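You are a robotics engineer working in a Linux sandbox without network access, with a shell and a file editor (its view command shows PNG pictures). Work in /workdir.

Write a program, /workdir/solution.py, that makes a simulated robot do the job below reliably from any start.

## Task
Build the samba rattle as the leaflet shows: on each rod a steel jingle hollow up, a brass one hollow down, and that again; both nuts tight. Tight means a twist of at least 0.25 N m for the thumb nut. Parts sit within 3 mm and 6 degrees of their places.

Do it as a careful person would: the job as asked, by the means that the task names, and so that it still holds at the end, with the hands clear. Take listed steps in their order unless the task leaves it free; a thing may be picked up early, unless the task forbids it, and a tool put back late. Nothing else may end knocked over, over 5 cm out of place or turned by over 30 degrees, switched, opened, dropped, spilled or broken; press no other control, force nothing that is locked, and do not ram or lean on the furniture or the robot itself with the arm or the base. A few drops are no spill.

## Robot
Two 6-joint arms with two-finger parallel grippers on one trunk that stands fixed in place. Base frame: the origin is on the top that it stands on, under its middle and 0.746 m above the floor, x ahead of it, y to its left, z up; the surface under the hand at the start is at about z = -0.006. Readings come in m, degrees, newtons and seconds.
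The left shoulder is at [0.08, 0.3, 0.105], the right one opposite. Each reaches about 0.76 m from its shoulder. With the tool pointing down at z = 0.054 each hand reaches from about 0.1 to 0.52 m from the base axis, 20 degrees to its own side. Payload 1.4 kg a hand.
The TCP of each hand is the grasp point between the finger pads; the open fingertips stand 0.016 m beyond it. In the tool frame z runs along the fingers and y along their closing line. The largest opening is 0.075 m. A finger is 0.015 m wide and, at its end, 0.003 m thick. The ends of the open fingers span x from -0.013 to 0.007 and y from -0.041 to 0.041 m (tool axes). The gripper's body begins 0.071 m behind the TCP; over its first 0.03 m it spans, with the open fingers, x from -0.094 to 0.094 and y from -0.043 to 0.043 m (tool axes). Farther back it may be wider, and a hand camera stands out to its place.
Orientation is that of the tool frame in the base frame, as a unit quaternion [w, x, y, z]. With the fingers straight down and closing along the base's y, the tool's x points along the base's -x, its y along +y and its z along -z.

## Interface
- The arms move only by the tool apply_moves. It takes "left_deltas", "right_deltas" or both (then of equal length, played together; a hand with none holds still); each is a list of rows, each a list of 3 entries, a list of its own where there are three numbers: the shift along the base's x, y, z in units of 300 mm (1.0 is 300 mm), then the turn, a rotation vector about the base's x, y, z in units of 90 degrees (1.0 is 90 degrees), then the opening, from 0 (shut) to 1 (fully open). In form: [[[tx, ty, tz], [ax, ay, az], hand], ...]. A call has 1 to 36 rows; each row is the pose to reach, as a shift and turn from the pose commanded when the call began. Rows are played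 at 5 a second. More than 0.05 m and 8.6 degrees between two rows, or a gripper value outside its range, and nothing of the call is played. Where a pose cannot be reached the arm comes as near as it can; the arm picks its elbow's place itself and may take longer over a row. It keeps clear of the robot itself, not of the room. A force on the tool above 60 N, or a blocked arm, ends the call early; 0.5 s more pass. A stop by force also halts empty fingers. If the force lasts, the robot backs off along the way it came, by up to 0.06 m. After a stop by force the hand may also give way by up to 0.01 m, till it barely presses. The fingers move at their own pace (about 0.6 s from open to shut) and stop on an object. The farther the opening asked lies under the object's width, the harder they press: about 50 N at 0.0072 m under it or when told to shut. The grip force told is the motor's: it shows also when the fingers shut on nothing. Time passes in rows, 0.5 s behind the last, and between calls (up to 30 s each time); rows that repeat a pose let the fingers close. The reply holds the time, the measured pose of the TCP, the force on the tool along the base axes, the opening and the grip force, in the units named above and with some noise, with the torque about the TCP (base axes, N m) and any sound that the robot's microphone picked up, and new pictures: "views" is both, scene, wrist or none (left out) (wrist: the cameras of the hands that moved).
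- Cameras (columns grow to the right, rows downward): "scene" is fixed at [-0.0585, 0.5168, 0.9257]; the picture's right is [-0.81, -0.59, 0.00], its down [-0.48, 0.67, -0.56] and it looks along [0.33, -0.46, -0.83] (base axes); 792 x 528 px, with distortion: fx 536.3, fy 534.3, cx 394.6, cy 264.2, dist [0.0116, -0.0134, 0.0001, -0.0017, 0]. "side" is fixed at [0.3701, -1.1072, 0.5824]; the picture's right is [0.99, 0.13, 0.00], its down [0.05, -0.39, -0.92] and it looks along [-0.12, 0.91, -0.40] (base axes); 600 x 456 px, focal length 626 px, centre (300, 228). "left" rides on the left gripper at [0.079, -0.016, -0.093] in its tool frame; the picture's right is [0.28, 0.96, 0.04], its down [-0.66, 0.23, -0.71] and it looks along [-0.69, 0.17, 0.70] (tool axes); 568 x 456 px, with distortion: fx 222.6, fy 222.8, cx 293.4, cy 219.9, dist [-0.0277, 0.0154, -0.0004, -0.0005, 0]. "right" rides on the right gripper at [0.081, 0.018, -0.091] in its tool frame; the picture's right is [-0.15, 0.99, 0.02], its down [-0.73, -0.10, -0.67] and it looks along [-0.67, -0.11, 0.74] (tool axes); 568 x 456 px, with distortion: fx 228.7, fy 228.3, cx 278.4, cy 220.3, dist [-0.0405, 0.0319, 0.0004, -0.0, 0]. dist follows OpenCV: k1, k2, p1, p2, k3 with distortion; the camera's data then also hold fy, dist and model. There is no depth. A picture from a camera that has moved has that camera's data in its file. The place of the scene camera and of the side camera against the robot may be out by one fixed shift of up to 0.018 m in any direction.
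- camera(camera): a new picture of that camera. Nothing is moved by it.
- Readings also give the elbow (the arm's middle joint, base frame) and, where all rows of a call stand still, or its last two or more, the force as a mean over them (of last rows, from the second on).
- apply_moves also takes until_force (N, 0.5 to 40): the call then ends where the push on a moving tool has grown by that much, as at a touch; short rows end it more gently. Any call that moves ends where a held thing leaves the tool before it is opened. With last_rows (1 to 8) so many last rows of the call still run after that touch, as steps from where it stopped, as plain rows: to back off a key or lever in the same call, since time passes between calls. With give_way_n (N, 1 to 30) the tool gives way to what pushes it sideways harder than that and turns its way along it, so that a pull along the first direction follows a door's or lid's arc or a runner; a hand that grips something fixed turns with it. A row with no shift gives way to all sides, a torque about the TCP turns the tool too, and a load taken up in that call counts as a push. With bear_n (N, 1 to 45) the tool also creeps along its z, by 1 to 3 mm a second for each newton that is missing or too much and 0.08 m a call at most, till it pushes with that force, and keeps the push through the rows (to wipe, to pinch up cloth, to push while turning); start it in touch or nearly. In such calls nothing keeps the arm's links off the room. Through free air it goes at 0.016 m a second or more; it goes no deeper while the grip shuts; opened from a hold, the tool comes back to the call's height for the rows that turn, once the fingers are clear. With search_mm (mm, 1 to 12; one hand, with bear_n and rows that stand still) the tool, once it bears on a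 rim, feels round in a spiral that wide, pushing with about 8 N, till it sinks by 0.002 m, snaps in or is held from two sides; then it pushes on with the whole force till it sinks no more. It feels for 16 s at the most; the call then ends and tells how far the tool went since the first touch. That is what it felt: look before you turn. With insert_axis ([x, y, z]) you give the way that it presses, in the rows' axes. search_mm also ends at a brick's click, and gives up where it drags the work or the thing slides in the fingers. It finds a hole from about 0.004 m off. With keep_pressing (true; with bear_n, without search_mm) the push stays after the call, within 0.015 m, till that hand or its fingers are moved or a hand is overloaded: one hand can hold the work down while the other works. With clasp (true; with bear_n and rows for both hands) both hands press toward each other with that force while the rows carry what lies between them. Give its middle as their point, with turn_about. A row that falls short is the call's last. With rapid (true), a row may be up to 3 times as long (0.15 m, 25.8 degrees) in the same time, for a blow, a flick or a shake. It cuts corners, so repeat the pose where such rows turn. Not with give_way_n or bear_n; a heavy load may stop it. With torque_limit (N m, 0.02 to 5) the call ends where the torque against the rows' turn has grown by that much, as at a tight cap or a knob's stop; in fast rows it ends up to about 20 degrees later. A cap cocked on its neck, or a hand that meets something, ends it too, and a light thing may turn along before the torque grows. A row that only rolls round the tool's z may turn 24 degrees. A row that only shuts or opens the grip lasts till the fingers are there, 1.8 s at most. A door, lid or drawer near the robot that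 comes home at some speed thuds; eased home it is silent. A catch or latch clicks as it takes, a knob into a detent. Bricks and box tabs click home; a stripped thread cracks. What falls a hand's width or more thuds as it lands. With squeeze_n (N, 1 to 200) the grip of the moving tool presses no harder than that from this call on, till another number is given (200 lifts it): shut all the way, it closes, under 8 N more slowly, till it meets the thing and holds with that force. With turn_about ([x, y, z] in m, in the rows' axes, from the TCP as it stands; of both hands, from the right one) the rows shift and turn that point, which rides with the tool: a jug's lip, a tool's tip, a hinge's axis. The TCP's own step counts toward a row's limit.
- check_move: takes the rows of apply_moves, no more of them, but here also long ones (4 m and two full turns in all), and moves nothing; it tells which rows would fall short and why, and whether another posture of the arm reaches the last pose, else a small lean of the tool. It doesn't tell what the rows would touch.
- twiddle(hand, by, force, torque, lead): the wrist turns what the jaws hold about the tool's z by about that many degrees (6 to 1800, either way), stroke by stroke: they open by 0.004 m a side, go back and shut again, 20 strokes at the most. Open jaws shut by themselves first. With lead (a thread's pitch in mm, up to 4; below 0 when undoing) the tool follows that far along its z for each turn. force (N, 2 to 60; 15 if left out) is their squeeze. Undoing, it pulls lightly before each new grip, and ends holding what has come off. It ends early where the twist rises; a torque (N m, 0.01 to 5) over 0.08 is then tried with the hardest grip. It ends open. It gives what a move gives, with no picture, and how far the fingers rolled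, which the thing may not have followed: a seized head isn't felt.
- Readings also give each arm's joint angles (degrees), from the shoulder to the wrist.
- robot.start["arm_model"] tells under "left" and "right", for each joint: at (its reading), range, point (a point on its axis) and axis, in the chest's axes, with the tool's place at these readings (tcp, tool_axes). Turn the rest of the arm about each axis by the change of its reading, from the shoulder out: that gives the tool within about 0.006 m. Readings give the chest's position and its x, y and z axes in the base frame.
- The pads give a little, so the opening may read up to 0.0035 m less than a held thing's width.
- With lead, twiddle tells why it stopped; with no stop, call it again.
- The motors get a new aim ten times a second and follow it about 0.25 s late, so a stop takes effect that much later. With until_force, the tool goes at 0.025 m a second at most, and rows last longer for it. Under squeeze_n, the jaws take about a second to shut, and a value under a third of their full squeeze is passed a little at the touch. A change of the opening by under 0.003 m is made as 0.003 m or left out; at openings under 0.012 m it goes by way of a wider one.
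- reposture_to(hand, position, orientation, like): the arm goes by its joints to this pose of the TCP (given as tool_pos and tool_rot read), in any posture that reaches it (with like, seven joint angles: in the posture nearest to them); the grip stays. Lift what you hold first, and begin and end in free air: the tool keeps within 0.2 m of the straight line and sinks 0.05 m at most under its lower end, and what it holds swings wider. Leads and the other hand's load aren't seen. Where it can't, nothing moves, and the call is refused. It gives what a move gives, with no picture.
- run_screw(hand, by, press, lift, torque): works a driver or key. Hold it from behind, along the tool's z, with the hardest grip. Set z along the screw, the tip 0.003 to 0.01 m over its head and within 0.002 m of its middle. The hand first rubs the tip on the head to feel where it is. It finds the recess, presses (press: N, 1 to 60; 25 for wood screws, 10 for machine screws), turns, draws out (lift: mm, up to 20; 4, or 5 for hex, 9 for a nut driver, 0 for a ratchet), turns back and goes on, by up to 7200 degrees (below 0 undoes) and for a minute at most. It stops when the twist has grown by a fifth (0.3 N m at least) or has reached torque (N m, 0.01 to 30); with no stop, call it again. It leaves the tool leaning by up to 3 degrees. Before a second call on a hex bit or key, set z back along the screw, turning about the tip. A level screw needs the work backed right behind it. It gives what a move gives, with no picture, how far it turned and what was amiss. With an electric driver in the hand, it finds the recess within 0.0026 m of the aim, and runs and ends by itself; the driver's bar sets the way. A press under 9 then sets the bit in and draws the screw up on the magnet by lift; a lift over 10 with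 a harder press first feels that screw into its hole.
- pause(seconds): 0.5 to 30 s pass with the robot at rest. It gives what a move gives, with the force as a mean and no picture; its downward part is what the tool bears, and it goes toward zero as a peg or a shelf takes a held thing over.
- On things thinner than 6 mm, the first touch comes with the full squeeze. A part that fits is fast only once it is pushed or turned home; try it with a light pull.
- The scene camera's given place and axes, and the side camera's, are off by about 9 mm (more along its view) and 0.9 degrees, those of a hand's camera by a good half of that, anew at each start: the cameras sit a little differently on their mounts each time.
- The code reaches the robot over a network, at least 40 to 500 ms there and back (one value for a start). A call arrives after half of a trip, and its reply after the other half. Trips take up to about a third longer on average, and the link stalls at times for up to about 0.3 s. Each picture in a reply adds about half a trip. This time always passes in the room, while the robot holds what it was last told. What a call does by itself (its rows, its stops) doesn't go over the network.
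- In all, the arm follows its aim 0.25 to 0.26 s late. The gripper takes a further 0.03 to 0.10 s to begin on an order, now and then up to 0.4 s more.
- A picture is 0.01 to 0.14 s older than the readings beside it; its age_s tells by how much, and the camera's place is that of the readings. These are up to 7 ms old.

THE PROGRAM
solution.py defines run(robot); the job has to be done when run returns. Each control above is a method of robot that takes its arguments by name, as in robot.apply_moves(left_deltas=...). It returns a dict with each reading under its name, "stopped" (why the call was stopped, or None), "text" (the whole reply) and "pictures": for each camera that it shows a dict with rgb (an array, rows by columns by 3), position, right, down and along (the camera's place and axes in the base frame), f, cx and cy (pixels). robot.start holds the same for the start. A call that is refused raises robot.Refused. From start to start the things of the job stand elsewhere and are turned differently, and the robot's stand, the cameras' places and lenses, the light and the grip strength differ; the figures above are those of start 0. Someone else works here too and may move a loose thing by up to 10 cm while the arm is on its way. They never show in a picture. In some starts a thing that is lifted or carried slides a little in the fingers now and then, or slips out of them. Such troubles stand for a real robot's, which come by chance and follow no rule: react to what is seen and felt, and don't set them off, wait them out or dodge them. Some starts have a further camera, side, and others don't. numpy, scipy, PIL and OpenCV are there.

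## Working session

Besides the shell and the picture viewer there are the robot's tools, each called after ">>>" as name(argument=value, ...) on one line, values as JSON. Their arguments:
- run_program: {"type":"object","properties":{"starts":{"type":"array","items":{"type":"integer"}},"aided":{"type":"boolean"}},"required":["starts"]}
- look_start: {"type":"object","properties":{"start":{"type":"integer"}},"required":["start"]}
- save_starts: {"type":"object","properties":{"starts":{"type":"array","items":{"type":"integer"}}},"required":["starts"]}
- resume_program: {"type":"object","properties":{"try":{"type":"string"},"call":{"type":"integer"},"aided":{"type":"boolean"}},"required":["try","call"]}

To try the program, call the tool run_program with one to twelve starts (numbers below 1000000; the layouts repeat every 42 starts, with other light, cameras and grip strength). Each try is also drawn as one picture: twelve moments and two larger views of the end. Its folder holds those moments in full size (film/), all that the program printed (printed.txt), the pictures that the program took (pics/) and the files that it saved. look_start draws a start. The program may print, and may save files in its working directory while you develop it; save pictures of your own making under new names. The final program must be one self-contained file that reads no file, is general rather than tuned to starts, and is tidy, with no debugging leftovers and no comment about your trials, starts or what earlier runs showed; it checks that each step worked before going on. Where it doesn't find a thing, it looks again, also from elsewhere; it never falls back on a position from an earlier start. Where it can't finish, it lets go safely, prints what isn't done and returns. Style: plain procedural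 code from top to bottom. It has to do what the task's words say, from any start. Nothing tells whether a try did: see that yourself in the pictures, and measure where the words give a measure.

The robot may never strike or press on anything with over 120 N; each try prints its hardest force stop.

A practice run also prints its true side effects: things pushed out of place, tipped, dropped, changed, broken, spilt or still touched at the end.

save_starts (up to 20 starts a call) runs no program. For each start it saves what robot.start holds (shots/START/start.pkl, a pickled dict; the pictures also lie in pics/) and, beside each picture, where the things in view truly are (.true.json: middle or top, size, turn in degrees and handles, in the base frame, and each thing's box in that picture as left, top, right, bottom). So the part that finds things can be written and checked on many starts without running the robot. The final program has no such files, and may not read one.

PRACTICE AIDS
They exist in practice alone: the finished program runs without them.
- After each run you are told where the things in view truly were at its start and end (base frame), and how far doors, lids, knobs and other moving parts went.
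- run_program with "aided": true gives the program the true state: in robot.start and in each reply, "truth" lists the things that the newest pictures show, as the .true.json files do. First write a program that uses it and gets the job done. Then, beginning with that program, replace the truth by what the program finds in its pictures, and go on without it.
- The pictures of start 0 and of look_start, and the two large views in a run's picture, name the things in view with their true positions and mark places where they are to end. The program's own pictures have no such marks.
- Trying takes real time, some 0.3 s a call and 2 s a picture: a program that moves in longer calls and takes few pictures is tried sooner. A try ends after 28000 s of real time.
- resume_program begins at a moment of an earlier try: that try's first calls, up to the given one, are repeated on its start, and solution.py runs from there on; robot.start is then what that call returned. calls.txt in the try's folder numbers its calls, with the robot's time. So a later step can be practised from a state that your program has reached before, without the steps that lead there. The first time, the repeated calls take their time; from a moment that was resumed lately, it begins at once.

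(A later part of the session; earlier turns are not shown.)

```bash
cd /workdir; cat src/60_plan.py src/70_work.py
```

```text
# ---------------------------------------------------------------- planning

WIDTH = {"steel": 43.5 * MM, "brass": 43.5 * MM, "sleeve": 17.5 * MM, "rail": 32 * MM, "nut": 25 * MM}
HELD_AT = {"steel": 7 * MM, "brass": 7 * MM, "sleeve": 6 * MM, "rail": 8 * MM, "nut": 10 * MM}  # along the fingers
MOUTH = {"steel": -5 * MM, "brass": 3.5 * MM, "sleeve": -22.5 * MM, "rail": -5 * MM, "nut": -10 * MM}  # of its hole
PIN_TOP = {"steel": 72.8 * MM, "brass": 72.8 * MM, "sleeve": 87.5 * MM, "rail": 87.5 * MM, "nut": 87.5 * MM}
DEPTH = {"steel": 26 * MM, "brass": 26 * MM, "sleeve": 36 * MM, "rail": 25.5 * MM, "nut": 8 * MM}  # where it is let go
CARRY_HEIGHT = 150 * MM
PITCHES = np.arange(0, 50, 6) * DEG

# The hand as balls: x, y, z and radius. A finger's y is measured outward from its pad.
FINGER_BALLS = MM * np.array([[5, 1.5, 13, 3], [-3, 1.5, 13, 3], [4, 2, 3, 4], [-12, 2, 3, 4], [3, 3, -9, 5],
                              [-20, 3, -9, 5], [1, 6, -22, 7], [-28, 6, -22, 7], [0, 10, -40, 10], [-20, 10, -40, 10],
                              [-42, 10, -42, 10], [0, 16, -60, 11], [-48, 16, -58, 11]])
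BODY_BALLS = MM * np.array([[x, y, -78, 14] for x in (-75, -40, -8) for y in (-42, -14, 14, 42)]
                           + [[-44, 0, -120, 36], [15, 0, -115, 12], [45, 0, -115, 12], [88, 0, -103, 26]])
WRIST_BALLS = MM * np.array([[-100, 0, -190, 36]])
ROBOT_COLUMNS = MM * np.array([[0, 0, 60, 48], [0, 0, 1000, 28], [60, 300, 160, 55], [60, -300, 160, 55]])


def hand_balls(arm, joints, opening):
    fingers = [(FINGER_BALLS + [0, opening / 2, 0, 0]) * [1, side, 1, 1] for side in (1, -1)]
    balls, tool = np.vstack(fingers + [BODY_BALLS, arm.load]), true_pose(arm, joints)
    wrist = tool @ inverse(chain(arm, joints)[0]) @ chain(arm, joints * [1, 1, 1, 1, 1, 0])[0]
    return np.vstack([carry(tool, balls[:, :3]), carry(wrist, WRIST_BALLS[:, :3])]), np.r_[balls[:, 3], WRIST_BALLS[:, 3]]


def columns_of(kind, place):
    """A part as upright columns: x, y, top and radius."""
    if kind == "frame":
        local = [(x, 18, 19) for x in range(-168, 169, 14)] + [(x, 74, 2) for x in RODS] + [(x, 89, 3) for x in POSTS]
    elif kind == "rail":
        local = [(x, 5, 17) for x in range(-112, 113, 14)]
    else:
        local = {"sleeve": [(0, z, 9) for z in (-22, 0, 22)], "nut": [(0, 8, 13)]}.get(kind, [(0, 3, 22)])
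    x, top, radius = MM * np.array(local).T
    return np.c_[carry(place, np.c_[x, 0 * x, top]), radius]


def obstacles(shop, arm, without=None):
    """The columns that an arm has to keep off: the parts, the robot's stands and the other arm."""
    things = [("frame", shop.frame)] + [(part.kind, part.place) for part in shop.loose if part is not without]
    things += [(part.kind, shop.frame @ part.place) for part in shop.built if part is not without]
    centres, radii = hand_balls(arm.other, arm.other.rest, 0)
    links = chain(arm.other, arm.other.rest)[2]
    links = np.vstack([links, np.linspace(links[1], links[2], 5), np.linspace(links[2], links[3], 5)])
    return np.vstack([columns_of(*thing) for thing in things]
                     + [ROBOT_COLUMNS, np.c_[centres, radii], np.c_[links + UP * 55 * MM, np.full(len(links), 55 * MM)]])


def crowding(shop, columns, arm, joints, opening):
    """How badly the hand at these joint angles crowds things, walls and leaflet; over 1 it may touch."""
    centres, radii = hand_balls(arm, joints, opening)
    beside = norm(centres[:, None, :2] - columns[:, :2]) - columns[:, 3]
    over = centres[:, 2:] - columns[:, 2]
    gaps = np.hypot(beside.clip(0), over.clip(0)) + np.maximum(beside, over).clip(None, 0)
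    room = (gaps.min(axis=1) - radii).min()
    ground = (centres[:, 2] - 1.3 * radii).min()
    walls = (inside_table(shop, centres) - radii + 0.1 * centres[:, 2]).min()
    return max(0, 1 - room / (9 * MM)) ** 2 * 2 + max(0, -ground / (2 * MM)) + max(0, 1 - walls / (25 * MM))


def hand_pose(point, depth, bearing, pitch):
    """The tool with a point between its fingers, facing along the bearing and reaching out by the pitch."""
    return pose(point, rot(UP * bearing) @ rot([0, np.pi - pitch, 0])) @ pose([0, 0, -depth])


def overhead(arm, tool, height=CARRY_HEIGHT):
    """Joint angles straight above a tool pose, with the hand reaching out as far as that takes."""
    high = at_height(tool, max(height, tool[2, 3]))
    hinge = unit(np.cross(high[:3, 3] - arm.points[0], UP))
    for pitch in np.arange(0, 45, 4) * DEG:
        joints = joints_for(arm, nudged(high, np.r_[0, 0, 0, hinge * pitch]), margin=1.5 * DEG)
        if joints is not None:
            return joints
    return None


def parking(shop, arm):
    """Joint angles with which an arm is out of the other's way, and off the walls."""
    return min([np.array([swing, 0, 92, 85, 90, 0]) * DEG for swing in range(-70, 0, 10)],
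               key=lambda joints: crowding(shop, ROBOT_COLUMNS, arm, joints, FULL_OPENING) + 0.1 * joints[0])


def stance_cost(shop, columns, arm, tool, opening, rise):
    """What speaks against a tool pose, and against rising straight up from it."""
    cost = sum(other is arm and norm(step_between(tool, failed) / np.repeat([40 * MM, 25 * DEG], 3)) < 1
               for other, failed in shop.failed)
    for height in (rise, 0):
        joints = joints_for(arm, raised(tool, height), margin=3 * DEG)
        if joints is None:
            return np.inf
        cost += crowding(shop, columns, arm, joints, opening)
    return cost


def best_stance(shop, columns, arm, kind, place, rise, pitch):
    """The cost and the tool pose of the best way to hold a part at a place, and to rise from there."""
    ahead = heading(place[:3, 3] - arm.points[0])
    if kind == "rail":
        turns = [wrapped(heading(place[:3, 0]) - ahead + half) for half in (0, np.pi)]
    else:
        turns = np.arange(-105, 106, 15) * DEG
    best = np.inf, None
    for turn in sorted(turns, key=abs):
        if 0.25 * turn ** 2 < best[0]:
            tool = hand_pose(place[:3, 3], HELD_AT[kind], ahead + turn, pitch)
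            cost = 0.25 * turn ** 2 + stance_cost(shop, columns, arm, tool, WIDTH[kind] + 13 * MM, rise)
            best = min(best, (cost, tool), key=lambda stance: stance[0])
    return best


def plan_move(shop, part, x, arms, pitches=PITCHES):
    """The arm and the two tool poses with which to take a part and to leave it on the pin at x."""
    kind, best = part.kind, SimpleNamespace(cost=np.inf, leave=None)
    target = shop.frame @ pose([x * MM, 0, PIN_TOP[kind] - DEPTH[kind] - MOUTH[kind]])
    columns = {arm.side: obstacles(shop, arm, without=part) for arm in arms}
    for pitch, arm in product(pitches, arms):
        cost = (pitch / (30 * DEG)) ** 2
        if cost < best.cost and max(norm(place[:3, 3] - arm.points[0]) for place in (part.place, target)) < 0.72:
            taking, take = best_stance(shop, columns[arm.side], arm, kind, part.place, 40 * MM, pitch)
            if cost + taking < best.cost:
                leaving, leave = best_stance(shop, columns[arm.side], arm, kind, target, DEPTH[kind] + 12 * MM, pitch)
                if cost + taking + leaving < best.cost:
                    best = SimpleNamespace(cost=cost + taking + leaving, arm=arm, kind=kind, part=part, x=x,
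                                           pitch=pitch, take=take, leave=leave)
                    best.dbg = round(pitch / DEG), round(float(taking), 2), round(float(leaving), 2)  # dev
    return best


def next_job(shop, kind, pins):
    """Share the loose parts of a kind out among the pins, and give the easiest of these moves, if any."""
    parts = sorted((part for part in shop.loose if part.kind == kind), key=lambda part: -apart(part.place, shop.frame))
    jobs = [[plan_move(shop, part, x, shop.arms) for x in pins] for part in parts[:len(pins)]]
    costs = np.array([[min(job.cost, 1000) for job in row] for row in jobs]).reshape(-1, len(pins))
    shared = [jobs[row][column] for row, column in zip(*linear_sum_assignment(costs)) if costs[row, column] < 1000]
    return min(shared, key=lambda job: job.cost, default=None)


def travel(shop, arm, goal):
    """Go to these joint angles well above the table, by the way that has the most room."""
    columns, start = obstacles(shop, arm), arm.joints
    ways = [[goal], [np.r_[start[0], goal[1:]], goal], [np.r_[goal[0], start[1:]], goal],
            [np.r_[start[0], FOLDED[1:5], start[5]], np.r_[goal[0], FOLDED[1:5], goal[5]], goal]]
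    costs = [0.1 * len(way) + max(crowding(shop, columns, arm, joints, arm.grip)
                                  + max(0, CARRY_HEIGHT - 10 * MM - true_pose(arm, joints)[2, 3]) / (10 * MM)
                                  for joints in filled_in(arm, way, 40 * MM)) for way in ways]
    way = ways[np.argmin(costs)]
    return follow(arm, way[:-1] + [goal + lead(goal - start)])


def rise(arm, straight_up=25 * MM):
    """Lift the hand out from among the things, to the height at which it travels."""
    if tool_now(arm)[2, 3] < CARRY_HEIGHT - 10 * MM:
        straight(arm, raised(tool_now(arm), straight_up))
        path = [overhead(arm, tool_now(arm), height) for height in (90 * MM, 120 * MM, CARRY_HEIGHT)]
        follow(arm, [joints + lead(joints - arm.joints) for joints in path if joints is not None] or [arm.joints])


def park(shop, arm):
    if np.abs(arm.rest - arm.joints).max() > 3 * DEG:
        rise(arm)
        travel(shop, arm, arm.rest)


def come_over(shop, arm, tool, height):
    """Bring the hand to this height over a tool pose."""
    path = [overhead(arm, tool, max(height, level)) for level in (CARRY_HEIGHT, 110 * MM, 0)]
    require(all(joints is not None for joints in path), "the hand cannot get there")
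    rise(arm)
    travel(shop, arm, path[0])
    require(apart(tool_now(arm), tool) < 15 * MM, "the hand did not get there")
    if height < CARRY_HEIGHT:
        follow(arm, [joints + lead(joints - arm.joints) for joints in path[1:]], 14 * MM)


# ---------------------------------------------------------------- close looks

def see_part(arm, part, most):
    """Look at a loose part again and correct its place by up to so many mm. Gives how well it was seen."""
    view, shape = look(arm), SHAPES[part.kind]
    guess = searched([view], shape, [part.place], level_shifts(most, 1))
    place, support = fitted([view], shape, guess, play_of(part.kind, guess))
    note("part", step_between(part.place, place) * SHOW, round(support, 2))  # dev
    sketch(view, (part.kind, place))  # dev
    if support > 0.2:
        part.place = place
    return support


def see_held(job, view):
    """Find how the part sits in the fingers, and blank it out of the view."""
    inner = SimpleNamespace(**{**vars(view), "mask": hand_mask(view, holding=True)})
    shape, gripped = SHAPES[job.kind], view.tool @ job.first_grasp
    across = unit(np.cross(gripped[:3, 3] - view.camera[:3, 3], view.tool[:3, 1]))
    guesses = [gripped @ pose(axes=rot([0, tilt * DEG, 0])) for tilt in (0, -4, 4, -9, 9, -15, 15)]
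    guess = searched([inner], shape, guesses, np.arange(-10, 10.1, 0.5)[:, None] * MM * across)
    slide = 1 * MM + 0.4 * norm(guess[:3, 3] - gripped[:3, 3])
    spread = np.array([slide, 0.25 * MM, slide, 0.5 * DEG, 3 * DEG, (15 if job.kind == "nut" else 0.5) * DEG])
    place, support = fitted([inner], shape, guess, spread)
    if support > 0.2:
        job.grasp = inverse(view.tool) @ place
    note("held", step_between(job.first_grasp, inverse(view.tool) @ place) * SHOW, round(lean(place) / DEG, 1), round(support, 2))  # dev
    sketch(view, (job.kind, view.tool @ job.grasp))  # dev
    outline = pixels(view, carry(view.tool @ job.grasp, np.clip(shape[-1][1], -0.08, 0.13)))
    cv2.fillConvexPoly(view.mask, cv2.convexHull(outline.round().astype(np.int32)), 0)


def see_on_pin(views, frame, kind, x, seat):
    """The pose of a part that should be on the pin at x, at its seat or higher up, or None."""
    guess = frame @ pose([x * MM, 0, seat])
    near, heights = best_views(views, guess) or views, np.arange(-1, (PIN_TOP[kind] - MOUTH[kind] - seat) / MM)
    guess = searched(near, SHAPES[kind], [raised(guess, up * MM) for up in heights[1::3]], corners(*[(-1, 0, 1)] * 3))
    place, support = fitted(near, SHAPES[kind], guess, leeway(0.3, 1.5, 2, 15 if kind == "nut" else 0.5))
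    note("on pin", step_between(frame @ pose([x * MM, 0, seat]), place) * SHOW, round(support, 2))  # dev
    sketch(views[-1], (kind, place))  # dev
    return place if support > 0.25 else None


def check_seat(shop, views):
    """Make sure that the newest part is down on its pin."""
    part, frame = shop.built[-1], seek_frame(shop, views)
    place = see_on_pin(views, frame, part.kind, part.place[0, 3] / MM, part.place[2, 3])
    require(place is not None, "it is not on the frame")
    require((inverse(frame @ part.place) @ place)[2, 3] < 4 * MM, "it is not down")


def look_over(shop):
    """Pictures of the whole table. A hand that holds something only looks from where it is."""
    views = [look(arm) for arm in shop.arms if holding(arm)]
    for arm in shop.arms:
        if not holding(arm):
            rise(arm)
            park(shop, arm.other)
            arm.grip, arm.load = FULL_OPENING, np.zeros((0, 4))
            travel(shop, arm, SURVEY[0])
            views += sweep(arm)
    return views


# ---------------------------------------------------------------- taking and fitting parts

# Where a part is tried on its pin: in mm along the camera's view, and for the rail's far end also across it.
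PECKS = MM * np.array([[0, 0], [0, 1.5], [-1.2, 0], [0, -1.5], [1.2, 0], [0, 0], [-1.2, 1.5], [1.2, -1.5], [-2.4, 0],
                       [2.4, 0], [0, 2.8], [-1.2, -1.5], [1.2, 1.5], [0, -2.8], [-3.6, 0], [3.6, 0]])
BLUR = 0.6 * MM    # a held part looks this much nearer than it is


def take(shop, job):
    """Pick the part up, and note its pose in the tool frame."""
    arm, part, kind = job.arm, job.part, job.kind
    point = UP * HELD_AT[kind]
    park(shop, arm.other)
    arm.grip = WIDTH[kind] + 30 * MM
    come_over(shop, arm, job.take, job.take[2, 3] + 50 * MM)
    if see_part(arm, part, 12) < 0.35:
        shop.empty.append(part.place)
        raise RuntimeError("it is not where it was")
    arm.grip = WIDTH[kind] + 13 * MM
    job.take = pose(part.place[:3, 3] - carry(job.take, point)) @ job.take
    straight(arm, raised(job.take, 38 * MM))
    bring(arm, point, part.place[:3, 3] + UP * 38 * MM, 2 * MM)
    require(apart(tool_now(arm), job.take) < 4 * MM, "the hand did not get over it")
    straight(arm, job.take, 6 * MM)
    require(tool_now(arm)[2, 3] < job.take[2, 3] + 8 * MM, "the fingers met something")
    see_part(arm, part, 3)
    bring(arm, point, part.place[:3, 3], 1 * MM)
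    set_grip(arm, WIDTH[kind] - 8 * MM)
    require(holding(arm), "the fingers closed on nothing")
    tool = tool_now(arm)
    job.grasp = job.first_grasp = inverse(tool) @ pose(part.place[:3, 3], rot(UP * bearing_of(tool)))
    job.grasp[1, 3] = 0
    note("gripped", round(arm.opening / MM, 1), arm.reply[arm.side + "_grip_force"], job.grasp[:3, 3] / MM)  # dev
    shop.loose = [other for other in shop.loose if other is not part]
    if kind == "rail":
        arm.load = np.c_[carry(job.grasp, corners((-110, -60, 60, 110), [0], [0])), np.full(4, 20 * MM)]
    rise(arm)


def gauge(shop, job, along=4, across=3):
    """Measure the held part and the pin's tip. The rail hides the frame, except in a wide look."""
    require(holding(job.arm), "it slipped out of the fingers")
    view = look(job.arm)
    see_held(job, view)
    job.mouth = carry(job.grasp, [BLUR * (job.kind != "rail"), 0, MOUTH[job.kind]])
    if job.kind != "rail" or along > 4:
        job.frame = find_frame(shop, [view], [shop.frame], along, across)
    job.tip = carry(job.frame, [job.x * MM, 0, PIN_TOP[job.kind]])
    return view


def depth_on_pin(job):
    return job.tip[2] - carry(tool_now(job.arm), job.mouth)[2]


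def tipping(job):
    """How far the part has turned in the fingers."""
    return lean(inverse(job.first_grasp) @ job.grasp)


def hovering(job, gap):
    """The tool pose that has the held part level, with its hole this far over the pin."""
    bearing = bearing_of(job.leave)
    if job.kind == "rail":
        bearing += wrapped(2 * (heading(job.frame[:3, 0]) - bearing)) / 2
    upright = (job.grasp if job.kind == "rail" or tipping(job) > 4 * DEG else job.first_grasp)[:3, 2]
    for extra in np.arange(0, 16, 2) * DEG:
        axes = hand_pose(job.tip, 0, bearing, np.arctan2(-upright[0], -upright[2]) + extra)[:3, :3]
        tool = pose(job.tip + UP * gap - axes @ job.mouth, axes)
        if job.kind == "rail" or joints_for(job.arm, tool) is not None:
            break
    return tool


def line_up(shop, job, aside, turn):
    """Bring the hole close over the pin's tip, or this far aside of where the tip is seen."""
    arm = job.arm
    for _ in range(4):
        tool = gauge(shop, job).tool
        levers = jacobian(arm, arm.joints, job.mouth)
        target = job.tip + aside + levers[:3, 1] / levers[2, 1] * 4 * MM
        miss = target - carry(tool, job.mouth)
        skew = wrapped(2 * (heading(job.frame[:3, 0]) + turn - heading((tool @ job.grasp)[:3, 0]))) / 2
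        skew *= job.kind == "rail"
        note("miss", miss / MM, round(skew / DEG, 2))  # dev
        if norm(miss[:2]) < 0.6 * MM and abs(miss[2]) < 2 * MM and abs(skew) < 0.25 * DEG:
            return
        if abs(skew) > 0.15 * DEG:
            nudge(arm, skew / levers[5, 5] * np.eye(6)[5])
        bring(arm, job.mouth, target, 0.4 * MM)


def sight_past_rail(shop, job):
    """Hold the rail aside for a look at the frame."""
    aside = rot(UP * bearing_of(job.leave)) @ [-95 * MM, -55 * MM * np.sign(job.arm.mount[1, 3]), 45 * MM]
    straight(job.arm, raised(job.leave, 45 * MM))
    straight(job.arm, pose(aside) @ job.leave)
    gauge(shop, job, 100, 8)
    straight(job.arm, hovering(job, 20 * MM))


def thread_on(shop, job):
    """Get the pin's tip into the held part's hole, by light pecks."""
    arm, planned, error = job.arm, shop.frame, np.zeros(3)
    ahead = rot(UP * bearing_of(job.leave))
    park(shop, arm.other)
    come_over(shop, arm, job.leave, CARRY_HEIGHT)
    for count, (along, across) in enumerate(PECKS * [1, job.kind == "rail"]):
        if job.kind == "rail" and count % 5 == 0:
            sight_past_rail(shop, job)
        elif count == 0:
            gauge(shop, job, 100, 8)
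        require(apart(shop.frame, planned) < 14 * MM, "the frame has moved")
        require(tipping(job) < 14 * DEG, "it has tipped in the fingers")
        if depth_on_pin(job) < -12 * MM or lean(tool_now(arm) @ job.grasp) > 6 * DEG:
            straight(arm, hovering(job, 11 * MM))
        line_up(shop, job, error + ahead @ [along, across / 2, 0], across / (212 * MM))
        sink(arm, job.mouth, 10 * MM - error[2] - depth_on_pin(job))
        ray = job.tip - gauge(shop, job).camera[:3, 3]
        note("sunk", (job.tip - carry(tool_now(arm), job.mouth)) @ ahead / MM, arm.reply[arm.side + "_ft_force"])  # dev
        if depth_on_pin(job) > 5 * MM:
            return
        if job.kind != "rail":    # a touch at an unexpected height shows that the distance was misjudged
            error = -0.5 * np.clip(depth_on_pin(job), -2 * MM, 2 * MM) * unit(ray) / min(unit(ray)[2], -0.6)
        sink(arm, job.mouth, -5 * MM)
    raise RuntimeError("it did not go on")


def slide_down(job):
    """Lower the threaded part along its pin, with small hops where it catches."""
    arm = job.arm
    bottom = raised(tool_now(arm), depth_on_pin(job) - DEPTH[job.kind])
    for hop in range(12):
        aside = pose(rot(UP * 2.4 * hop) @ [0.4 * MM * np.sqrt(hop), 0, 0])
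        if hop:
            straight(arm, aside @ at_height(bottom, tool_now(arm)[2, 3] + 3 * MM), press=0)
        straight(arm, aside @ bottom, 6 * MM, press=1)
        note("down", (job.tip - carry(tool_now(arm), job.mouth)) / MM, arm.reply[arm.side + "_ft_force"])  # dev
        if depth_on_pin(job) > DEPTH[job.kind] - 3.5 * MM or not holding(arm):
            return
    require(job.kind != "rail", "it catches on the posts")


def let_go(arm, kind):
    set_grip(arm, WIDTH[kind] + 13 * MM)
    arm.load = np.zeros((0, 4))
    rise(arm, 45 * MM)


def put_back(shop, job):
    """Bring the held part down where it was taken."""
    arm, centre = job.arm, job.grasp[:3, 3]
    park(shop, arm.other)
    come_over(shop, arm, job.take, job.take[2, 3] + 40 * MM)
    straight(arm, raised(job.take, 20 * MM))
    for along in PECKS[:, 0]:
        bring(arm, centre, job.part.place[:3, 3] + rot(UP * bearing_of(job.take)) @ [along, 0, 15 * MM], 0.4 * MM)
        straight(arm, raised(tool_now(arm), -15 * MM), 4 * MM, press=0)
        note("back", (carry(tool_now(arm), centre) - job.part.place[:3, 3]) / MM)  # dev
        if carry(tool_now(arm), centre)[2] < job.part.place[2, 3] + 3 * MM:
            return


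def succeeds(what, step, *arguments):
    """Do a step, and say what went wrong if it fails."""
    try:
        step(*arguments)
    except RuntimeError as trouble:
        print(f"{what}: {trouble}")
        note("TROUBLE", trouble)  # dev
        return False
    return True


def put_on(shop, job):
    thread_on(shop, job)
    slide_down(job)


def deliver(shop, job):
    """Bring a part down on its pin, from another side if need be, or else back to where it was."""
    take(shop, job)
    for attempt in range(3):
        if succeeds(job.kind, put_on, shop, job):
            return
        require(holding(job.arm), "it has to be found again")
        rise(job.arm, 45 * MM)
        shop.failed.append((job.arm, job.leave))
        seek_frame(shop, look_over(shop))
        job.leave = plan_move(shop, job.part, job.x, [job.arm], [job.pitch]).leave
        if job.leave is None or tipping(job) > 10 * DEG:
            break
    put_back(shop, job)
    raise RuntimeError("it was put back")


def add_part(shop, kind, pins, seat):
    """Put a loose part of this kind on one of the pins, and tell on which."""
    for _ in range(5):
        job = next_job(shop, kind, pins)
        if job is None:
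            views = look_over(shop)
        else:
            note("PLAN", kind, job.x, job.arm.side, job.dbg)  # dev
            delivered = succeeds(kind, deliver, shop, job)
            let_go(job.arm, kind)
            shop.built.append(SimpleNamespace(kind=kind, place=pose([job.x * MM, 0, seat])))
            if delivered and succeeds(kind, check_seat, shop, [look(job.arm)]):
                return job.x
            views = look_over(shop)
            if succeeds(kind, check_seat, shop, views):
                return job.x
            shop.built.pop()
            shop.failed.append((job.arm, job.take))
        take_stock(shop, views)
        checkpoint(shop)  # dev
    raise RuntimeError(f"a {kind} could not be fitted")
```

```bash
cd /workdir; cat src/80_nuts.py src/90_run.py dev/harness.py build.sh; ls runs/016_start9; tail -n 20 runs/016_start9/notes.txt
```

```text
# ---------------------------------------------------------------- tightening the nuts

TIGHT = 0.45          # N m, with a good margin over what is asked
HOLD = 10             # N on the handle
NUT_SEAT = 82.8 * MM  # where a nut ends
HANDLE = 158          # mm along the frame
TURNED_AT = 11 * MM   # along the fingers


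def plan_hold(shop, arm, x):
    """The tool pose in which shut fingers rest on the handle at x, or None."""
    point, columns = carry(shop.frame, [x * MM, 0, 18 * MM]), obstacles(shop, arm)
    best = 4, None
    for pitch, turn in product(PITCHES, (0, -30 * DEG, 30 * DEG)):
        cost = (pitch / (30 * DEG)) ** 2 + 0.25 * turn ** 2
        if cost < best[0]:
            tool = hand_pose(point, 16 * MM, heading(point - arm.points[0]) + turn, pitch)
            cost += stance_cost(shop, columns, arm, raised(tool, 12 * MM), 0, 20 * MM)
            best = min(best, (cost, tool), key=lambda stance: stance[0])
    return best[1]


def hold_down(shop, arm, tool):
    """Press on a handle with shut fingers, and stay there."""
    arm.grip = 40 * MM
    come_over(shop, arm, tool, tool[2, 3] + 50 * MM)
    planned = shop.frame
    tool = find_frame(shop, [look(arm)], [planned], 12, 8) @ inverse(planned) @ tool
    arm.grip = 13 * MM
    straight(arm, raised(tool, 12 * MM))
    bring(arm, np.zeros(3), tool[:3, 3] + UP * 10 * MM, 1.5 * MM)
    straight(arm, tool, 4 * MM, press=2)
    arm.rest = arm.joints
    follow(arm, [arm.rest], 4 * MM, press=HOLD)
    note("hold", step_between(tool, tool_now(arm)) * SHOW, arm.reply[arm.side + "_ft_force"])  # dev
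    require(norm(tool_now(arm)[:3, 3] - tool[:3, 3]) < 7 * MM, "the other hand did not come to rest on the handle")


def plan_strokes(shop, arm, nut):
    """The pitch and the first and last bearing of the widest clockwise stroke that has room."""
    centre, columns = carry(shop.frame, nut.place[:3, 3]), obstacles(shop, arm, without=nut)
    bearings = heading(centre - arm.points[0]) + np.arange(90, -91, -15) * DEG
    best = 0, None
    for pitch in PITCHES:
        free = [stance_cost(shop, columns, arm, hand_pose(centre + UP * 8 * MM, TURNED_AT, bearing, pitch),
                            40 * MM, 8 * MM) < 0.8 for bearing in bearings]
        for first, last in combinations(range(len(bearings)), 2):
            worth = (last - first) * np.cos(1.5 * pitch)
            if all(free[first:last + 1]) and worth > best[0]:
                best = worth, SimpleNamespace(arm=arm, pitch=pitch, first=bearings[first], last=bearings[last])
    return best[1]


def swing(stroke, centre, start, end, **options):
    """Turn the hand about the vertical through a point, from one bearing to another."""
    arm, path = stroke.arm, [stroke.arm.joints]
    for bearing in np.linspace(start, end, int(abs(end - start) / (7 * DEG)) + 2):
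        path.append(joints_for(arm, hand_pose(centre, TURNED_AT, bearing, stroke.pitch), path[-1], margin=-2 * DEG))
        require(path[-1] is not None, "the hand cannot turn there")
    ways = np.gradient(path[1:], axis=0)
    return follow(arm, [joints + lead(3 * way) for joints, way in zip(path[1:], ways)], **options)


def wind(stroke, centre, held):
    """Turn the gripped nut through one stroke, slowly where it resists. Gives the bearing reached and the twist."""
    arm, bearing, slowly, twist, resisted = stroke.arm, stroke.first, True, 0, 0
    idle = arm.reply[arm.side + "_torque"][2]
    while bearing > stroke.last and twist < TIGHT:
        goal = max(bearing - 3 * DEG, stroke.last) if slowly else stroke.last
        went = swing(stroke, centre, bearing, goal, press=3 if held else 18, torque_limit=1 if slowly else 0.2)
        if held and not went:    # a stop also ends the other hand's push
            follow(arm.other, [arm.other.rest], 4 * MM, press=HOLD)
        lag = wrapped(bearing_of(tool_now(arm)) - goal)
        twist = min(arm.reply[arm.side + "_torque"][2] - idle, 1.2 * STIFFNESS[5] * lag) if went else 0
        bearing, slowly = goal if went else goal + lag, twist > 0.15 or not went
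        resisted = (resisted + 3 * DEG) * slowly
        require(resisted < 75 * DEG, "the frame or the fingers give way")
        note("wind", round((stroke.first - bearing) / DEG), went, round(lag / DEG, 1), round(arm.reply[arm.side + "_torque"][2] - idle, 2), arm.reply["left_ft_force"], arm.reply["right_ft_force"], round(arm.opening / MM, 1))  # dev
    return bearing + wrapped(bearing_of(tool_now(arm)) - bearing), twist


def see_nut(shop, arm, nut):
    """The middle of a nut on its post."""
    views = [look(arm)]
    frame = find_frame(shop, views, [shop.frame], 6, 5)
    place = see_on_pin(views, frame, "nut", nut.place[0, 3] / MM, NUT_SEAT)
    require(place is not None, "it is not on its post")
    nut.place = at_height(nut.place, (inverse(frame) @ place)[2, 3])
    return place[:3, 3]


def tighten(shop, nut):
    """Screw a nut down until it is tight, while the other hand holds the frame by its far handle."""
    x = nut.place[0, 3] / MM
    arm = shop.arms[bool(x * shop.frame[1, 0] < 0)]
    helper = arm.other
    hold = plan_hold(shop, helper, -np.sign(x) * HANDLE)
    if not plan_strokes(shop, arm, nut):
        arm, helper, hold = helper, arm, None
    if hold is None:
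        park(shop, helper)
    else:
        park(shop, arm)
        hold_down(shop, helper, hold)
    stroke = plan_strokes(shop, arm, nut)
    require(stroke, "there is no room to turn it")
    note("STROKE", x, arm.side, hold is not None, round(stroke.pitch / DEG), round((stroke.first - stroke.last) / DEG))  # dev
    arm.grip = WIDTH["nut"] + 15 * MM
    come_over(shop, arm, hand_pose(carry(shop.frame, nut.place[:3, 3]), TURNED_AT, stroke.first, stroke.pitch), 135 * MM)
    centre = see_nut(shop, arm, nut)
    for height in (22 * MM, 3 * MM):
        straight(arm, hand_pose(centre + UP * height, TURNED_AT, stroke.first, stroke.pitch))
    for _ in range(int(10 * 2 * np.pi / (stroke.first - stroke.last))):
        centre = see_nut(shop, arm, nut)
        bring(arm, UP * TURNED_AT, centre, 1.2 * MM)
        set_grip(arm, WIDTH["nut"] - 9 * MM)
        require(holding(arm), "the fingers closed on nothing")
        bearing, twist = wind(stroke, centre, hold is not None)
        set_grip(arm, WIDTH["nut"] + 15 * MM)
        if twist >= TIGHT:
            require(nut.place[2, 3] < NUT_SEAT + 3 * MM, "it jams before it is down")
            return
        swing(stroke, centre + UP * 2 * MM, bearing, stroke.first)
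    require(False, "it turns without getting tight")


def clear_away(shop):
    """Take both hands off the work, the one that is higher first."""
    for arm in sorted(shop.arms, key=lambda arm: -tool_now(arm)[2, 3]):
        if holding(arm):
            set_grip(arm, arm.opening + 15 * MM)
        arm.rest = parking(shop, arm)
        park(shop, arm)


# ---------------------------------------------------------------- the job

# The leaflet's steps: the kind of part, the pins that each get one, and the height at which it sits.
STEPS = [("steel", RODS, 22.3 * MM), ("brass", RODS, 23.3 * MM), ("steel", RODS, 33 * MM), ("brass", RODS, 34 * MM),
         ("sleeve", POSTS, 40 * MM), ("rail", [0], 67.5 * MM), ("nut", POSTS, 89.3 * MM)]


def run(robot):
    shop = survey(robot)
    try:
        for kind, pins, seat in STEPS:
            checkpoint(shop)  # dev
            pins = list(pins)
            while pins:
                pins.remove(add_part(shop, kind, pins, seat))
        for nut in shop.built[-2:] + shop.built[-2:-1]:
            checkpoint(shop)  # dev
            for attempt in range(4):
                tight = succeeds("nut", tighten, shop, nut)
                clear_away(shop)
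                if tight:
                    break
                seek_frame(shop, look_over(shop))
            require(tight, "a nut is not tight")
        print("The rattle is built and both nuts are tight.")
    except RuntimeError as trouble:
        print(f"Not finished: {trouble}.")
        clear_away(shop)


# ---- dev harness
import pickle as _pk, time as _tm
_LOG=[]
class _Rec:
    def __init__(s,r):
        s._r=r;s.start=r.start;s.Refused=r.Refused;s.n=0;s._note('start',{},r.start)
    def _note(s,name,kw,r):
        _LOG.append((name,kw,{k:(v if k!='pictures' else {c:{a:b for a,b in p.items() if a!='rgb'} for c,p in v.items()}) for k,v in r.items()}))
    def __getattr__(s,name):
        if name.startswith('__'): raise AttributeError(name)
        def f(**kw):
            s.n+=1
            try: r=getattr(s._r,name)(**kw)
            except s.Refused as e:
                _LOG.append((name,kw,{'refused':str(e),'pictures':{}}));raise
            s._note(name,kw,r)
            if r.get('stopped') or 'out of reach' in r['text']: note('!!',name,r.get('stopped'),[v for k,v in r.items() if 'out of reach' in k])
            for k,v in r.items():
                if 'sound' in k or 'heard' in k: note('!! sound',v)
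            return r
        return f
_run=run
def run(robot):
    global _R
    _R=_Rec(robot)
    try: _run(_R)
    finally:
        if type(robot).__name__!='Replay': _pk.dump(_LOG,open('log.pkl','wb'))
        print('cpu',round(_tm.process_time()))
SHOW=np.repeat([1e3,1/DEG],3)
np.set_printoptions(precision=2,suppress=True,linewidth=200)
def note(*a): print(_R.n,*a,file=open('notes.txt','a'))
def sketch(view,*things):
    _LOG[-1][2]['sketch']=(view.arm.side,view.camera,view.tool,view.opening,view.joints,_LOG[-1][2].get('sketch',[()])[-1]+things)
def checkpoint(shop):
    for a in shop.arms: a.robot=None
    shop.robot=None;rep=[a.reply for a in shop.arms]
    for a in shop.arms: a.reply={k:v for k,v in a.reply.items() if k!='pictures'}
    _pk.dump(shop,open(f'shop{_R.n}.pkl','wb'));note('checkpoint')
    for a in shop.arms: a.robot=_R
    shop.robot=_R
def restore(robot):
    import zlib,base64
    shop=_pk.loads(zlib.decompress(base64.b64decode(_STATE)));shop.robot=robot;shop.table=shop.table.astype(np.float32)*0.004
    for a in shop.arms: a.robot=robot
    return shop
#!/bin/bash
# ./build.sh final | ./build.sh [dev main files]
cd /workdir
if [ "$1" = final ]; then cat src/*.py | grep -v '# dev$' > solution.py; else cat src/*.py "$@" dev/harness.py > solution.py; fi
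python3 -c "import ast;ast.parse(open('/workdir/solution.py').read())"
calls.txt
film
film.png
pics
printed.txt
solution.pytail: cannot open 'runs/016_start9/notes.txt' for reading: No such file or directory
```

```bash
cd /workdir; tail -n 3 runs/016_start9/calls.txt | cut -c1-300; tail -n 2 runs/016_start19/calls.txt | cut -c1-300;  tail -n 2 runs/016_start41/calls.txt | cut -c1-300; cat /tmp/t.py; ls dev; free -m; dmesg 2>/dev/null | tail
```

```text
53 94.3 s apply_moves
54 94.7 s camera
55 96.7 s apply_moves
54 83.7 s camera
55 85.3 s apply_moves
54 77.5 s camera
55 79.0 s apply_moves
import sys;sys.path.insert(0,'/workdir/dev')
from replay import *
import os;os.chdir('/tmp')
exec(open('/workdir/solution.py').read())
try: run(Replay('015_start0'))
except End as e: print('end',e)
ba1.pkl
ba1.py
ba2.pkl
ba2.py
bench.py
cache
e1.py
e2.py
e3.py
ed.py
finger.pkl
fingerfit.py
fingerfit2.py
fr.py
harness.py
ins.py
jobs.py
kin.py
lag.py
lib0.py
lib1.py
m_first.py
m_fric.py
m_nut0.py
m_nut1.py
m_nut2.py
m_nut3.py
m_nut4.py
m_survey.py
mkposes.py
mont.py
n.sh
poses.pkl
reg.py
replay.py
sk.py
state.py
t0.py
topdown.py
truths.py
vis0.py
               total        used        free      shared  buff/cache   available
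Mem:            3984         365        3399          13         451        3619
Swap:              0           0           0
```

```bash
cd /workdir; for d in runs/016_*; do echo $d $(tail -n1 $d/calls.txt) $(tail -n1 $d/printed.txt) $(stat -c %y $d/solution.py $d/calls.txt | cut -c12-16); done; ls -la --time-style=full-iso runs/016_start0/pics | sed -n '4p;$p'; python3 dev/jobs.py 016 | tail -n 30; grep -h -c . runs/016_*/notes.txt; grep TROUBLE runs/016_*/notes.txt
```

```text
runs/016_start0 1151 2235.2 s apply_moves cpu 128 10:14 00:00
runs/016_start10 990 1314.3 s apply_moves cpu 214 10:14 00:00
runs/016_start14 1264 1973.3 s apply_moves cpu 162 10:13 00:00
runs/016_start19 55 85.3 s apply_moves 10:14 00:00
runs/016_start25 1103 1788.5 s apply_moves cpu 120 10:14 00:00
runs/016_start30 1074 1844.7 s apply_moves cpu 182 10:14 00:00
runs/016_start4 1025 1797.8 s apply_moves cpu 121 10:14 00:00
runs/016_start41 55 79.0 s apply_moves 10:14 00:00
runs/016_start6 1151 1952.1 s apply_moves cpu 135 10:14 00:00
runs/016_start7 972 2022.5 s apply_moves cpu 117 10:14 00:00
runs/016_start8 1077 1755.7 s apply_moves cpu 140 10:14 00:00
runs/016_start9 55 96.7 s apply_moves 10:14 00:00
-rw-r--r-- 1 agent agent    278 1970-01-01 00:00:00.000000000 +0000 000_left.json
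-rw-r--r-- 1 agent agent 396217 1970-01-01 00:00:00.000000000 +0000 997_right.png
0 564 sleeve -106 r 6 n 2 [ 0.6 -0.3] held [-0.2 -0.2 -0.3 -0.1] [-0.3 -0.4 -0.2] fs 0.53 on 0.8 0.82
0 609 rail 0 l 0 n 1 [ 1.0  0.8] held [ 0.2  0.1 -0.4 -0.3] [ 0.2 -0.3 -0.3] fs 0.49 on -0.8 0.74
0 651 nut 106 l 0 n 1 [ 1.0  0.2] held [ 0.1  0.1  0.5 -1.2] [ 0.0  0.6 -1.2] fs 0.66 on -0.4 0.9
0 684 nut -106 l 0 n 4 [-2.3  0.3] held [-0.1  0.1  0.2 -1.0] [-0.2  0.3 -1.3] fs 0.53 on 0.6 0.85
10 55 steel 56 l 6 n 1 [ 0.7 -0.4] held [-0.0  0.1 -0.2  1.3] [-0.0 -0.2  1.4] fs 0.75 on 1.3 0.58
10 92 steel 0 l 18 n 1 [ 0.1  0.0] held [ 0.2  0.2 -0.4  1.2] [ 0.1 -0.4  1.2] fs 0.81 on 1.0 0.58
10 119 steel -56 r 24 n 1 [ 1.4 -0.6] held [-0.5 -0.2 -0.3  0.4] [-0.4 -0.3  0.3] fs 0.65 on 0.4 0.82
10 153 brass 0 r 0 n 1 [ 0.2  0.2] held [-0.5 -0.2  0.1  0.7] [-0.5  0.0  0.8] fs 0.66 on -0.6 0.74
10 178 brass -56 r 0 n 1 [ 0.6  0.0] held [-0.5 -0.2 -0.1  0.7] [-0.3 -0.3  0.6] fs 0.66 on 0.5 0.8
10 206 brass 56 r 12 n 5 [ 1.0 -0.3] held [-4.5 -0.1 -0.6  0.6] [-3.9 -1.4 -0.7] fs 0.62 on -0.1 0.81
10 277 steel 56 l 6 n 2 [ 54.5  44.1] held [-0.4  0.2 -0.1  0.8] [-0.0 -0.4 -7.6] fs 0.59 on 23.8 0.05 it is not on the frame it is not on the frame
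10 500 steel 0 r 6 n 1 [ 0.7  0.3] held [-1.6 -0.1  0.5  0.5] [-1.6  0.5  0.6] fs 0.61 on 1.3 0.64
10 664 steel -56 r 12 n 1 [ 0.7 -0.2] held [-0.1 -0.1  0.9  0.5] [-0.0  0.9  0.5] fs 0.66 on 2.0 0.56
14 55 steel -56 l 6 n 1 [ 0.3 -0.8] held [-0.6  0.2 -0.1  0.6] [-0.6 -0.2  0.4] fs 0.73 on 0.7 0.84
14 89 steel 0 l 18 n 1 [ 0.2  0.0] held [-0.5  0.2  0.4  0.6] [-0.5  0.5  0.5] fs 0.78 on 0.5 0.87
14 115 steel 56 l 30 n 1 [-1.5 -0.2] held [ 0.3  0.2 -0.8  0.6] [ 0.3 -0.6  0.6] fs 0.74 on 0.9 0.9
14 163 brass 0 l 0 n 1 [-0.1  0.2] held [-0.3  0.2  0.1  0.1] [-0.3  0.1 -0.0] fs 0.81 on 1.0 0.67
14 188 brass -56 l 6 n 1 [-0.1  0.1] held [-0.0  0.1  0.1  1.1] [ 0.0  0.0  1.1] fs 0.76 on 1.2 0.76
14 213 brass 56 l 18 n 1 [ 0.9  0.3] held [-0.9  0.1  0.1  6.1] [-0.7 -0.0  6.1] fs 0.76 on 1.4 0.87
14 249 steel -56 l 0 n 1 [ 0.3  0.0] held [-0.1  0.2  0.3  0.5] [-0.1  0.2  0.4] fs 0.75 on 0.0 0.76
14 273 steel 0 l 6 n 1 [ 0.5  0.1] held [-0.2  0.2  0.6  0.4] [-0.2  0.6 -0.1] fs 0.68 on 1.1 0.74
14 379 steel 56 l 18 n 1 [-0.4  0.1] held [ 3.4  0.1  2.5  1.1] [ 3.4  2.6  1.2] fs 0.81 on 1.3 0.81
14 419 brass 0 l 6 n 1 [ 0.7 -0.2] held [ 0.4  0.1 -0.3 -0.9] [ 0.5 -0.3 -0.9] fs 0.75 on 0.9 0.83
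14 455 brass 56 l 0 n 1 [ 0.5 -0.6] held [ 0.1  0.2 -0.4  0.5] [ 0.1 -0.5  0.4] fs 0.39 on 0.1 0.54
14 482 brass -56 l 12 n 1 [-0.1  0.0] held [ 0.0  0.0  0.4  1.5] [ 0.0  0.4  1.4] fs 0.6 on 1.1 0.74
14 513 sleeve 106 l 36 n 1 [-0.1 -0.7] held [-1.7  0.2 -0.3  0.9] [-1.7 -0.3  0.8] fs 0.48 on 0.2 0.89
14 545 sleeve -106 l 42 n 1 [-0.8  0.2] held [-0.7  0.1 -0.7 -4.5] [-0.6 -0.8 -5.1] fs 0.39 on 0.2 0.85
14 654 rail 0 l 0 n 1 [ 0.2 -0.3] held [-0.2  0.2 -0.2 -0.0] [-0.2 -0.2  0.0] fs 0.72 on 0.6 0.74
14 688 nut 106 l 0 n 1 [ 0.6 -0.1] held [-0.4  0.1 -0.3  1.3] [-0.4 -0.3  1.3] fs 0.64 on 1.6 0.9
14 725 nut -106 r 30 n 1 [-1.6  0.6] held [ 0.1 -0.1 -0.4 -0.8] [ 0.2 -0.4 -0.3] fs 0.72 on -0.1 0.88
832
843
848
743
767
745
868
746
812
runs/016_start0/notes.txt:507 TROUBLE it is not down
runs/016_start0/notes.txt:1059 TROUBLE the frame is not where it was
runs/016_start10/notes.txt:383 TROUBLE it is not on the frame
runs/016_start10/notes.txt:440 TROUBLE it is not on the frame
runs/016_start10/notes.txt:442 TROUBLE the hand did not get there
runs/016_start10/notes.txt:500 TROUBLE it is not on the frame
runs/016_start10/notes.txt:546 TROUBLE the hand did not get there
runs/016_start10/notes.txt:604 TROUBLE it is not on the frame
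runs/016_start10/notes.txt:606 TROUBLE the hand did not get there
runs/016_start10/notes.txt:664 TROUBLE it is not on the frame
runs/016_start14/notes.txt:319 TROUBLE the hand did not get over it
runs/016_start14/notes.txt:379 TROUBLE it is not on the frame
runs/016_start14/notes.txt:594 TROUBLE it slipped out of the fingers
runs/016_start14/notes.txt:594 TROUBLE it has to be found again
runs/016_start14/notes.txt:654 TROUBLE it is not on the frame
runs/016_start14/notes.txt:1175 TROUBLE the frame is not where it was
runs/016_start25/notes.txt:425 TROUBLE it is not down
runs/016_start25/notes.txt:839 TROUBLE the frame or the fingers give way
runs/016_start30/notes.txt:93 TROUBLE the hand did not get over it
runs/016_start30/notes.txt:153 TROUBLE it is not on the frame
runs/016_start30/notes.txt:682 TROUBLE it is not where it was
runs/016_start30/notes.txt:742 TROUBLE it is not on the frame
runs/016_start30/notes.txt:892 TROUBLE it slipped out of the fingers
runs/016_start30/notes.txt:892 TROUBLE it has to be found again
runs/016_start30/notes.txt:952 TROUBLE it is not on the frame
runs/016_start30/notes.txt:1014 TROUBLE the hand did not get there
runs/016_start30/notes.txt:1073 TROUBLE it is not on the frame
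runs/016_start4/notes.txt:939 TROUBLE the frame is not where it was
runs/016_start6/notes.txt:482 TROUBLE the hand did not get there
runs/016_start6/notes.txt:730 TROUBLE it is not where it was
runs/016_start6/notes.txt:790 TROUBLE it is not on the frame
runs/016_start7/notes.txt:230 TROUBLE the frame is not where it was
runs/016_start8/notes.txt:374 TROUBLE it has tipped in the fingers
runs/016_start8/notes.txt:419 TROUBLE it was put back
runs/016_start8/notes.txt:480 TROUBLE it is not on the frameTraceback (most recent call last):
  File "/workdir/dev/jobs.py", line 15, in <module>
    for j in jobs(d):
             ~~~~^^^
  File "/workdir/dev/jobs.py", line 6, in jobs
    for l in open(d+'/notes.txt'):
             ~~~~^^^^^^^^^^^^^^^^
FileNotFoundError: [Errno 2] No such file or directory: '/workdir/runs/016_start19/notes.txt'
```

```bash
cd /workdir; rm -rf runs/016_start9 runs/016_start19 runs/016_start41; df -h . | tail -1; cat dev/n.sh; dev/n.sh 016_start10 277 445 | grep -v -e nudge -e find | cut -c1-170
```

```text
/dev/vda        252G  4.4G   77G   6% /
#!/bin/bash
# n.sh run from to [pattern]
awk -v a=$2 -v b=$3 '$1>=a && $1<=b' /workdir/runs/$1/notes.txt | grep -E "${4:-.}" | grep -v nudge | cut -c1-${5:-130}
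277 frame [ 0.5   0.09  0.4   0.15 -0.11 -0.02] 0.8
277 on pin [ 0.54 -0.2  -0.12 -0.84 -1.21 -0.02] 0.81
277 checkpoint
277 PLAN steel 56 left (6, 0.0, 0.0)
282 part [-1.16  0.52  0.4   0.62  0.9   0.17] 0.91
287 part [-1.3  -0.17  0.18  0.74  0.07 -0.29] 0.95
296 gripped 42.6 59.3 [-6.99  0.    5.62]
300 held [ 0.04  0.05 -0.24 -0.2   0.54 -0.02] 7.7 0.82
300 frame [-0.39  0.37  0.47  0.13  0.02  0.18] 0.59
302 held [-0.53  0.24  0.01  0.22  1.14  0.  ] 1.6 0.82
302 frame [ 0.37  0.54  1.67 -0.05 -0.33  0.08] 0.7
302 miss [ 4.4  -1.26 -6.64] -0.0
311 held [-0.58  0.29  0.09  0.11  1.09  0.  ] 2.5 0.93
311 frame [-1.19 -0.6   1.32 -0.03 -0.32 -0.26] 0.7
311 miss [ 3.73 -4.44  2.97] -0.0
320 held [-0.43  0.21 -0.11  0.17  0.83 -0.01] 2.8 0.9
320 frame [ 0.24 -0.41  1.88 -0.08 -0.28  0.15] 0.7
320 miss [ 3.23 -2.59  2.72] -0.0
329 held [-0.24  0.05 -0.11 -0.23 -3.63 -0.01] 1.1 0.78
329 frame [ 0.38 -0.21  1.5  -0.09 -0.32 -0.02] 0.71
329 miss [ 3.75 -2.13  0.14] -0.0
339 held [-0.02  0.17 -0.56  0.35 -4.8  -0.03] 1.9 0.81
339 frame [-0.23  0.32  0.76 -0.01 -0.32 -0.03] 0.67
339 sunk [ 3.    1.04 -1.3 ] [2.1, -2.5, 8.1]
341 held [-0.2   0.11 -0.29  0.1  -5.36 -0.03] 1.9 0.69
341 frame [-0.31 -0.4   1.52 -0.08 -0.35 -0.03] 0.63
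341 miss [ 5.18 -5.43  3.7 ] -0.0
350 held [-0.15  0.06 -0.32  0.04 -7.14 -0.01] 3.1 0.76
350 frame [ 0.15  0.58  0.89  0.06 -0.3   0.03] 0.72
350 miss [ 9.02 -6.28  3.64] -0.0
359 held [-0.07  0.   -0.32 -0.58 -8.07 -0.05] 4.5 0.57
359 frame [ 0.53 -0.2   0.82  0.14 -0.24  0.09] 0.76
359 miss [ 24.16 -11.66  11.63] -0.0
368 held [-0.04  0.11 -0.37  0.16 -7.59 -0.04] 6.3 0.84
368 frame [-0.27  0.89  0.66  0.15 -0.05 -0.08] 0.69
368 miss [ 45.96 -15.29  22.46] -0.0
378 held [ 0.01  0.11 -0.53  0.41 -7.3  -0.05] 8.1 0.81
378 frame [ 0.19 -0.14  0.82  0.08 -0.06 -0.04] 0.77
378 sunk [54.55 44.09  7.58] [2.0, -1.6, 0.0]
379 down [ 69.18 -21.88  27.12] [1.5, -0.9, 1.6]
383 frame [-2.12 -1.45  0.87  0.06 -0.15 -0.25] 0.66
383 on pin [ 0.99  0.05 23.78 -0.25 -0.18 -0.  ] 0.05
383 TROUBLE it is not on the frame
412 !! apply_moves stopped in row 6 (left hand): the arm was blocked (forearm on something outside); the commanded pose is now the
440 frame [ 3.54  0.96 -0.1   0.07 -0.12  0.4 ] 0.6
440 on pin [-0.39  0.07 -2.51 -1.69 -4.9  -0.03] 0.07
440 TROUBLE it is not on the frame
440 frame [ 0.04 -0.14 -0.1   0.03 -0.12 -0.03] 0.72
440 checkpoint
440 PLAN steel 56 left (6, 0.0, 0.0)
442 !! apply_moves None ['row 1 (row 1: joint 4 at its end (1 is at the shoulder); short by 0.025 m and 7.0 degrees)']
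442 TROUBLE the hand did not get there
```

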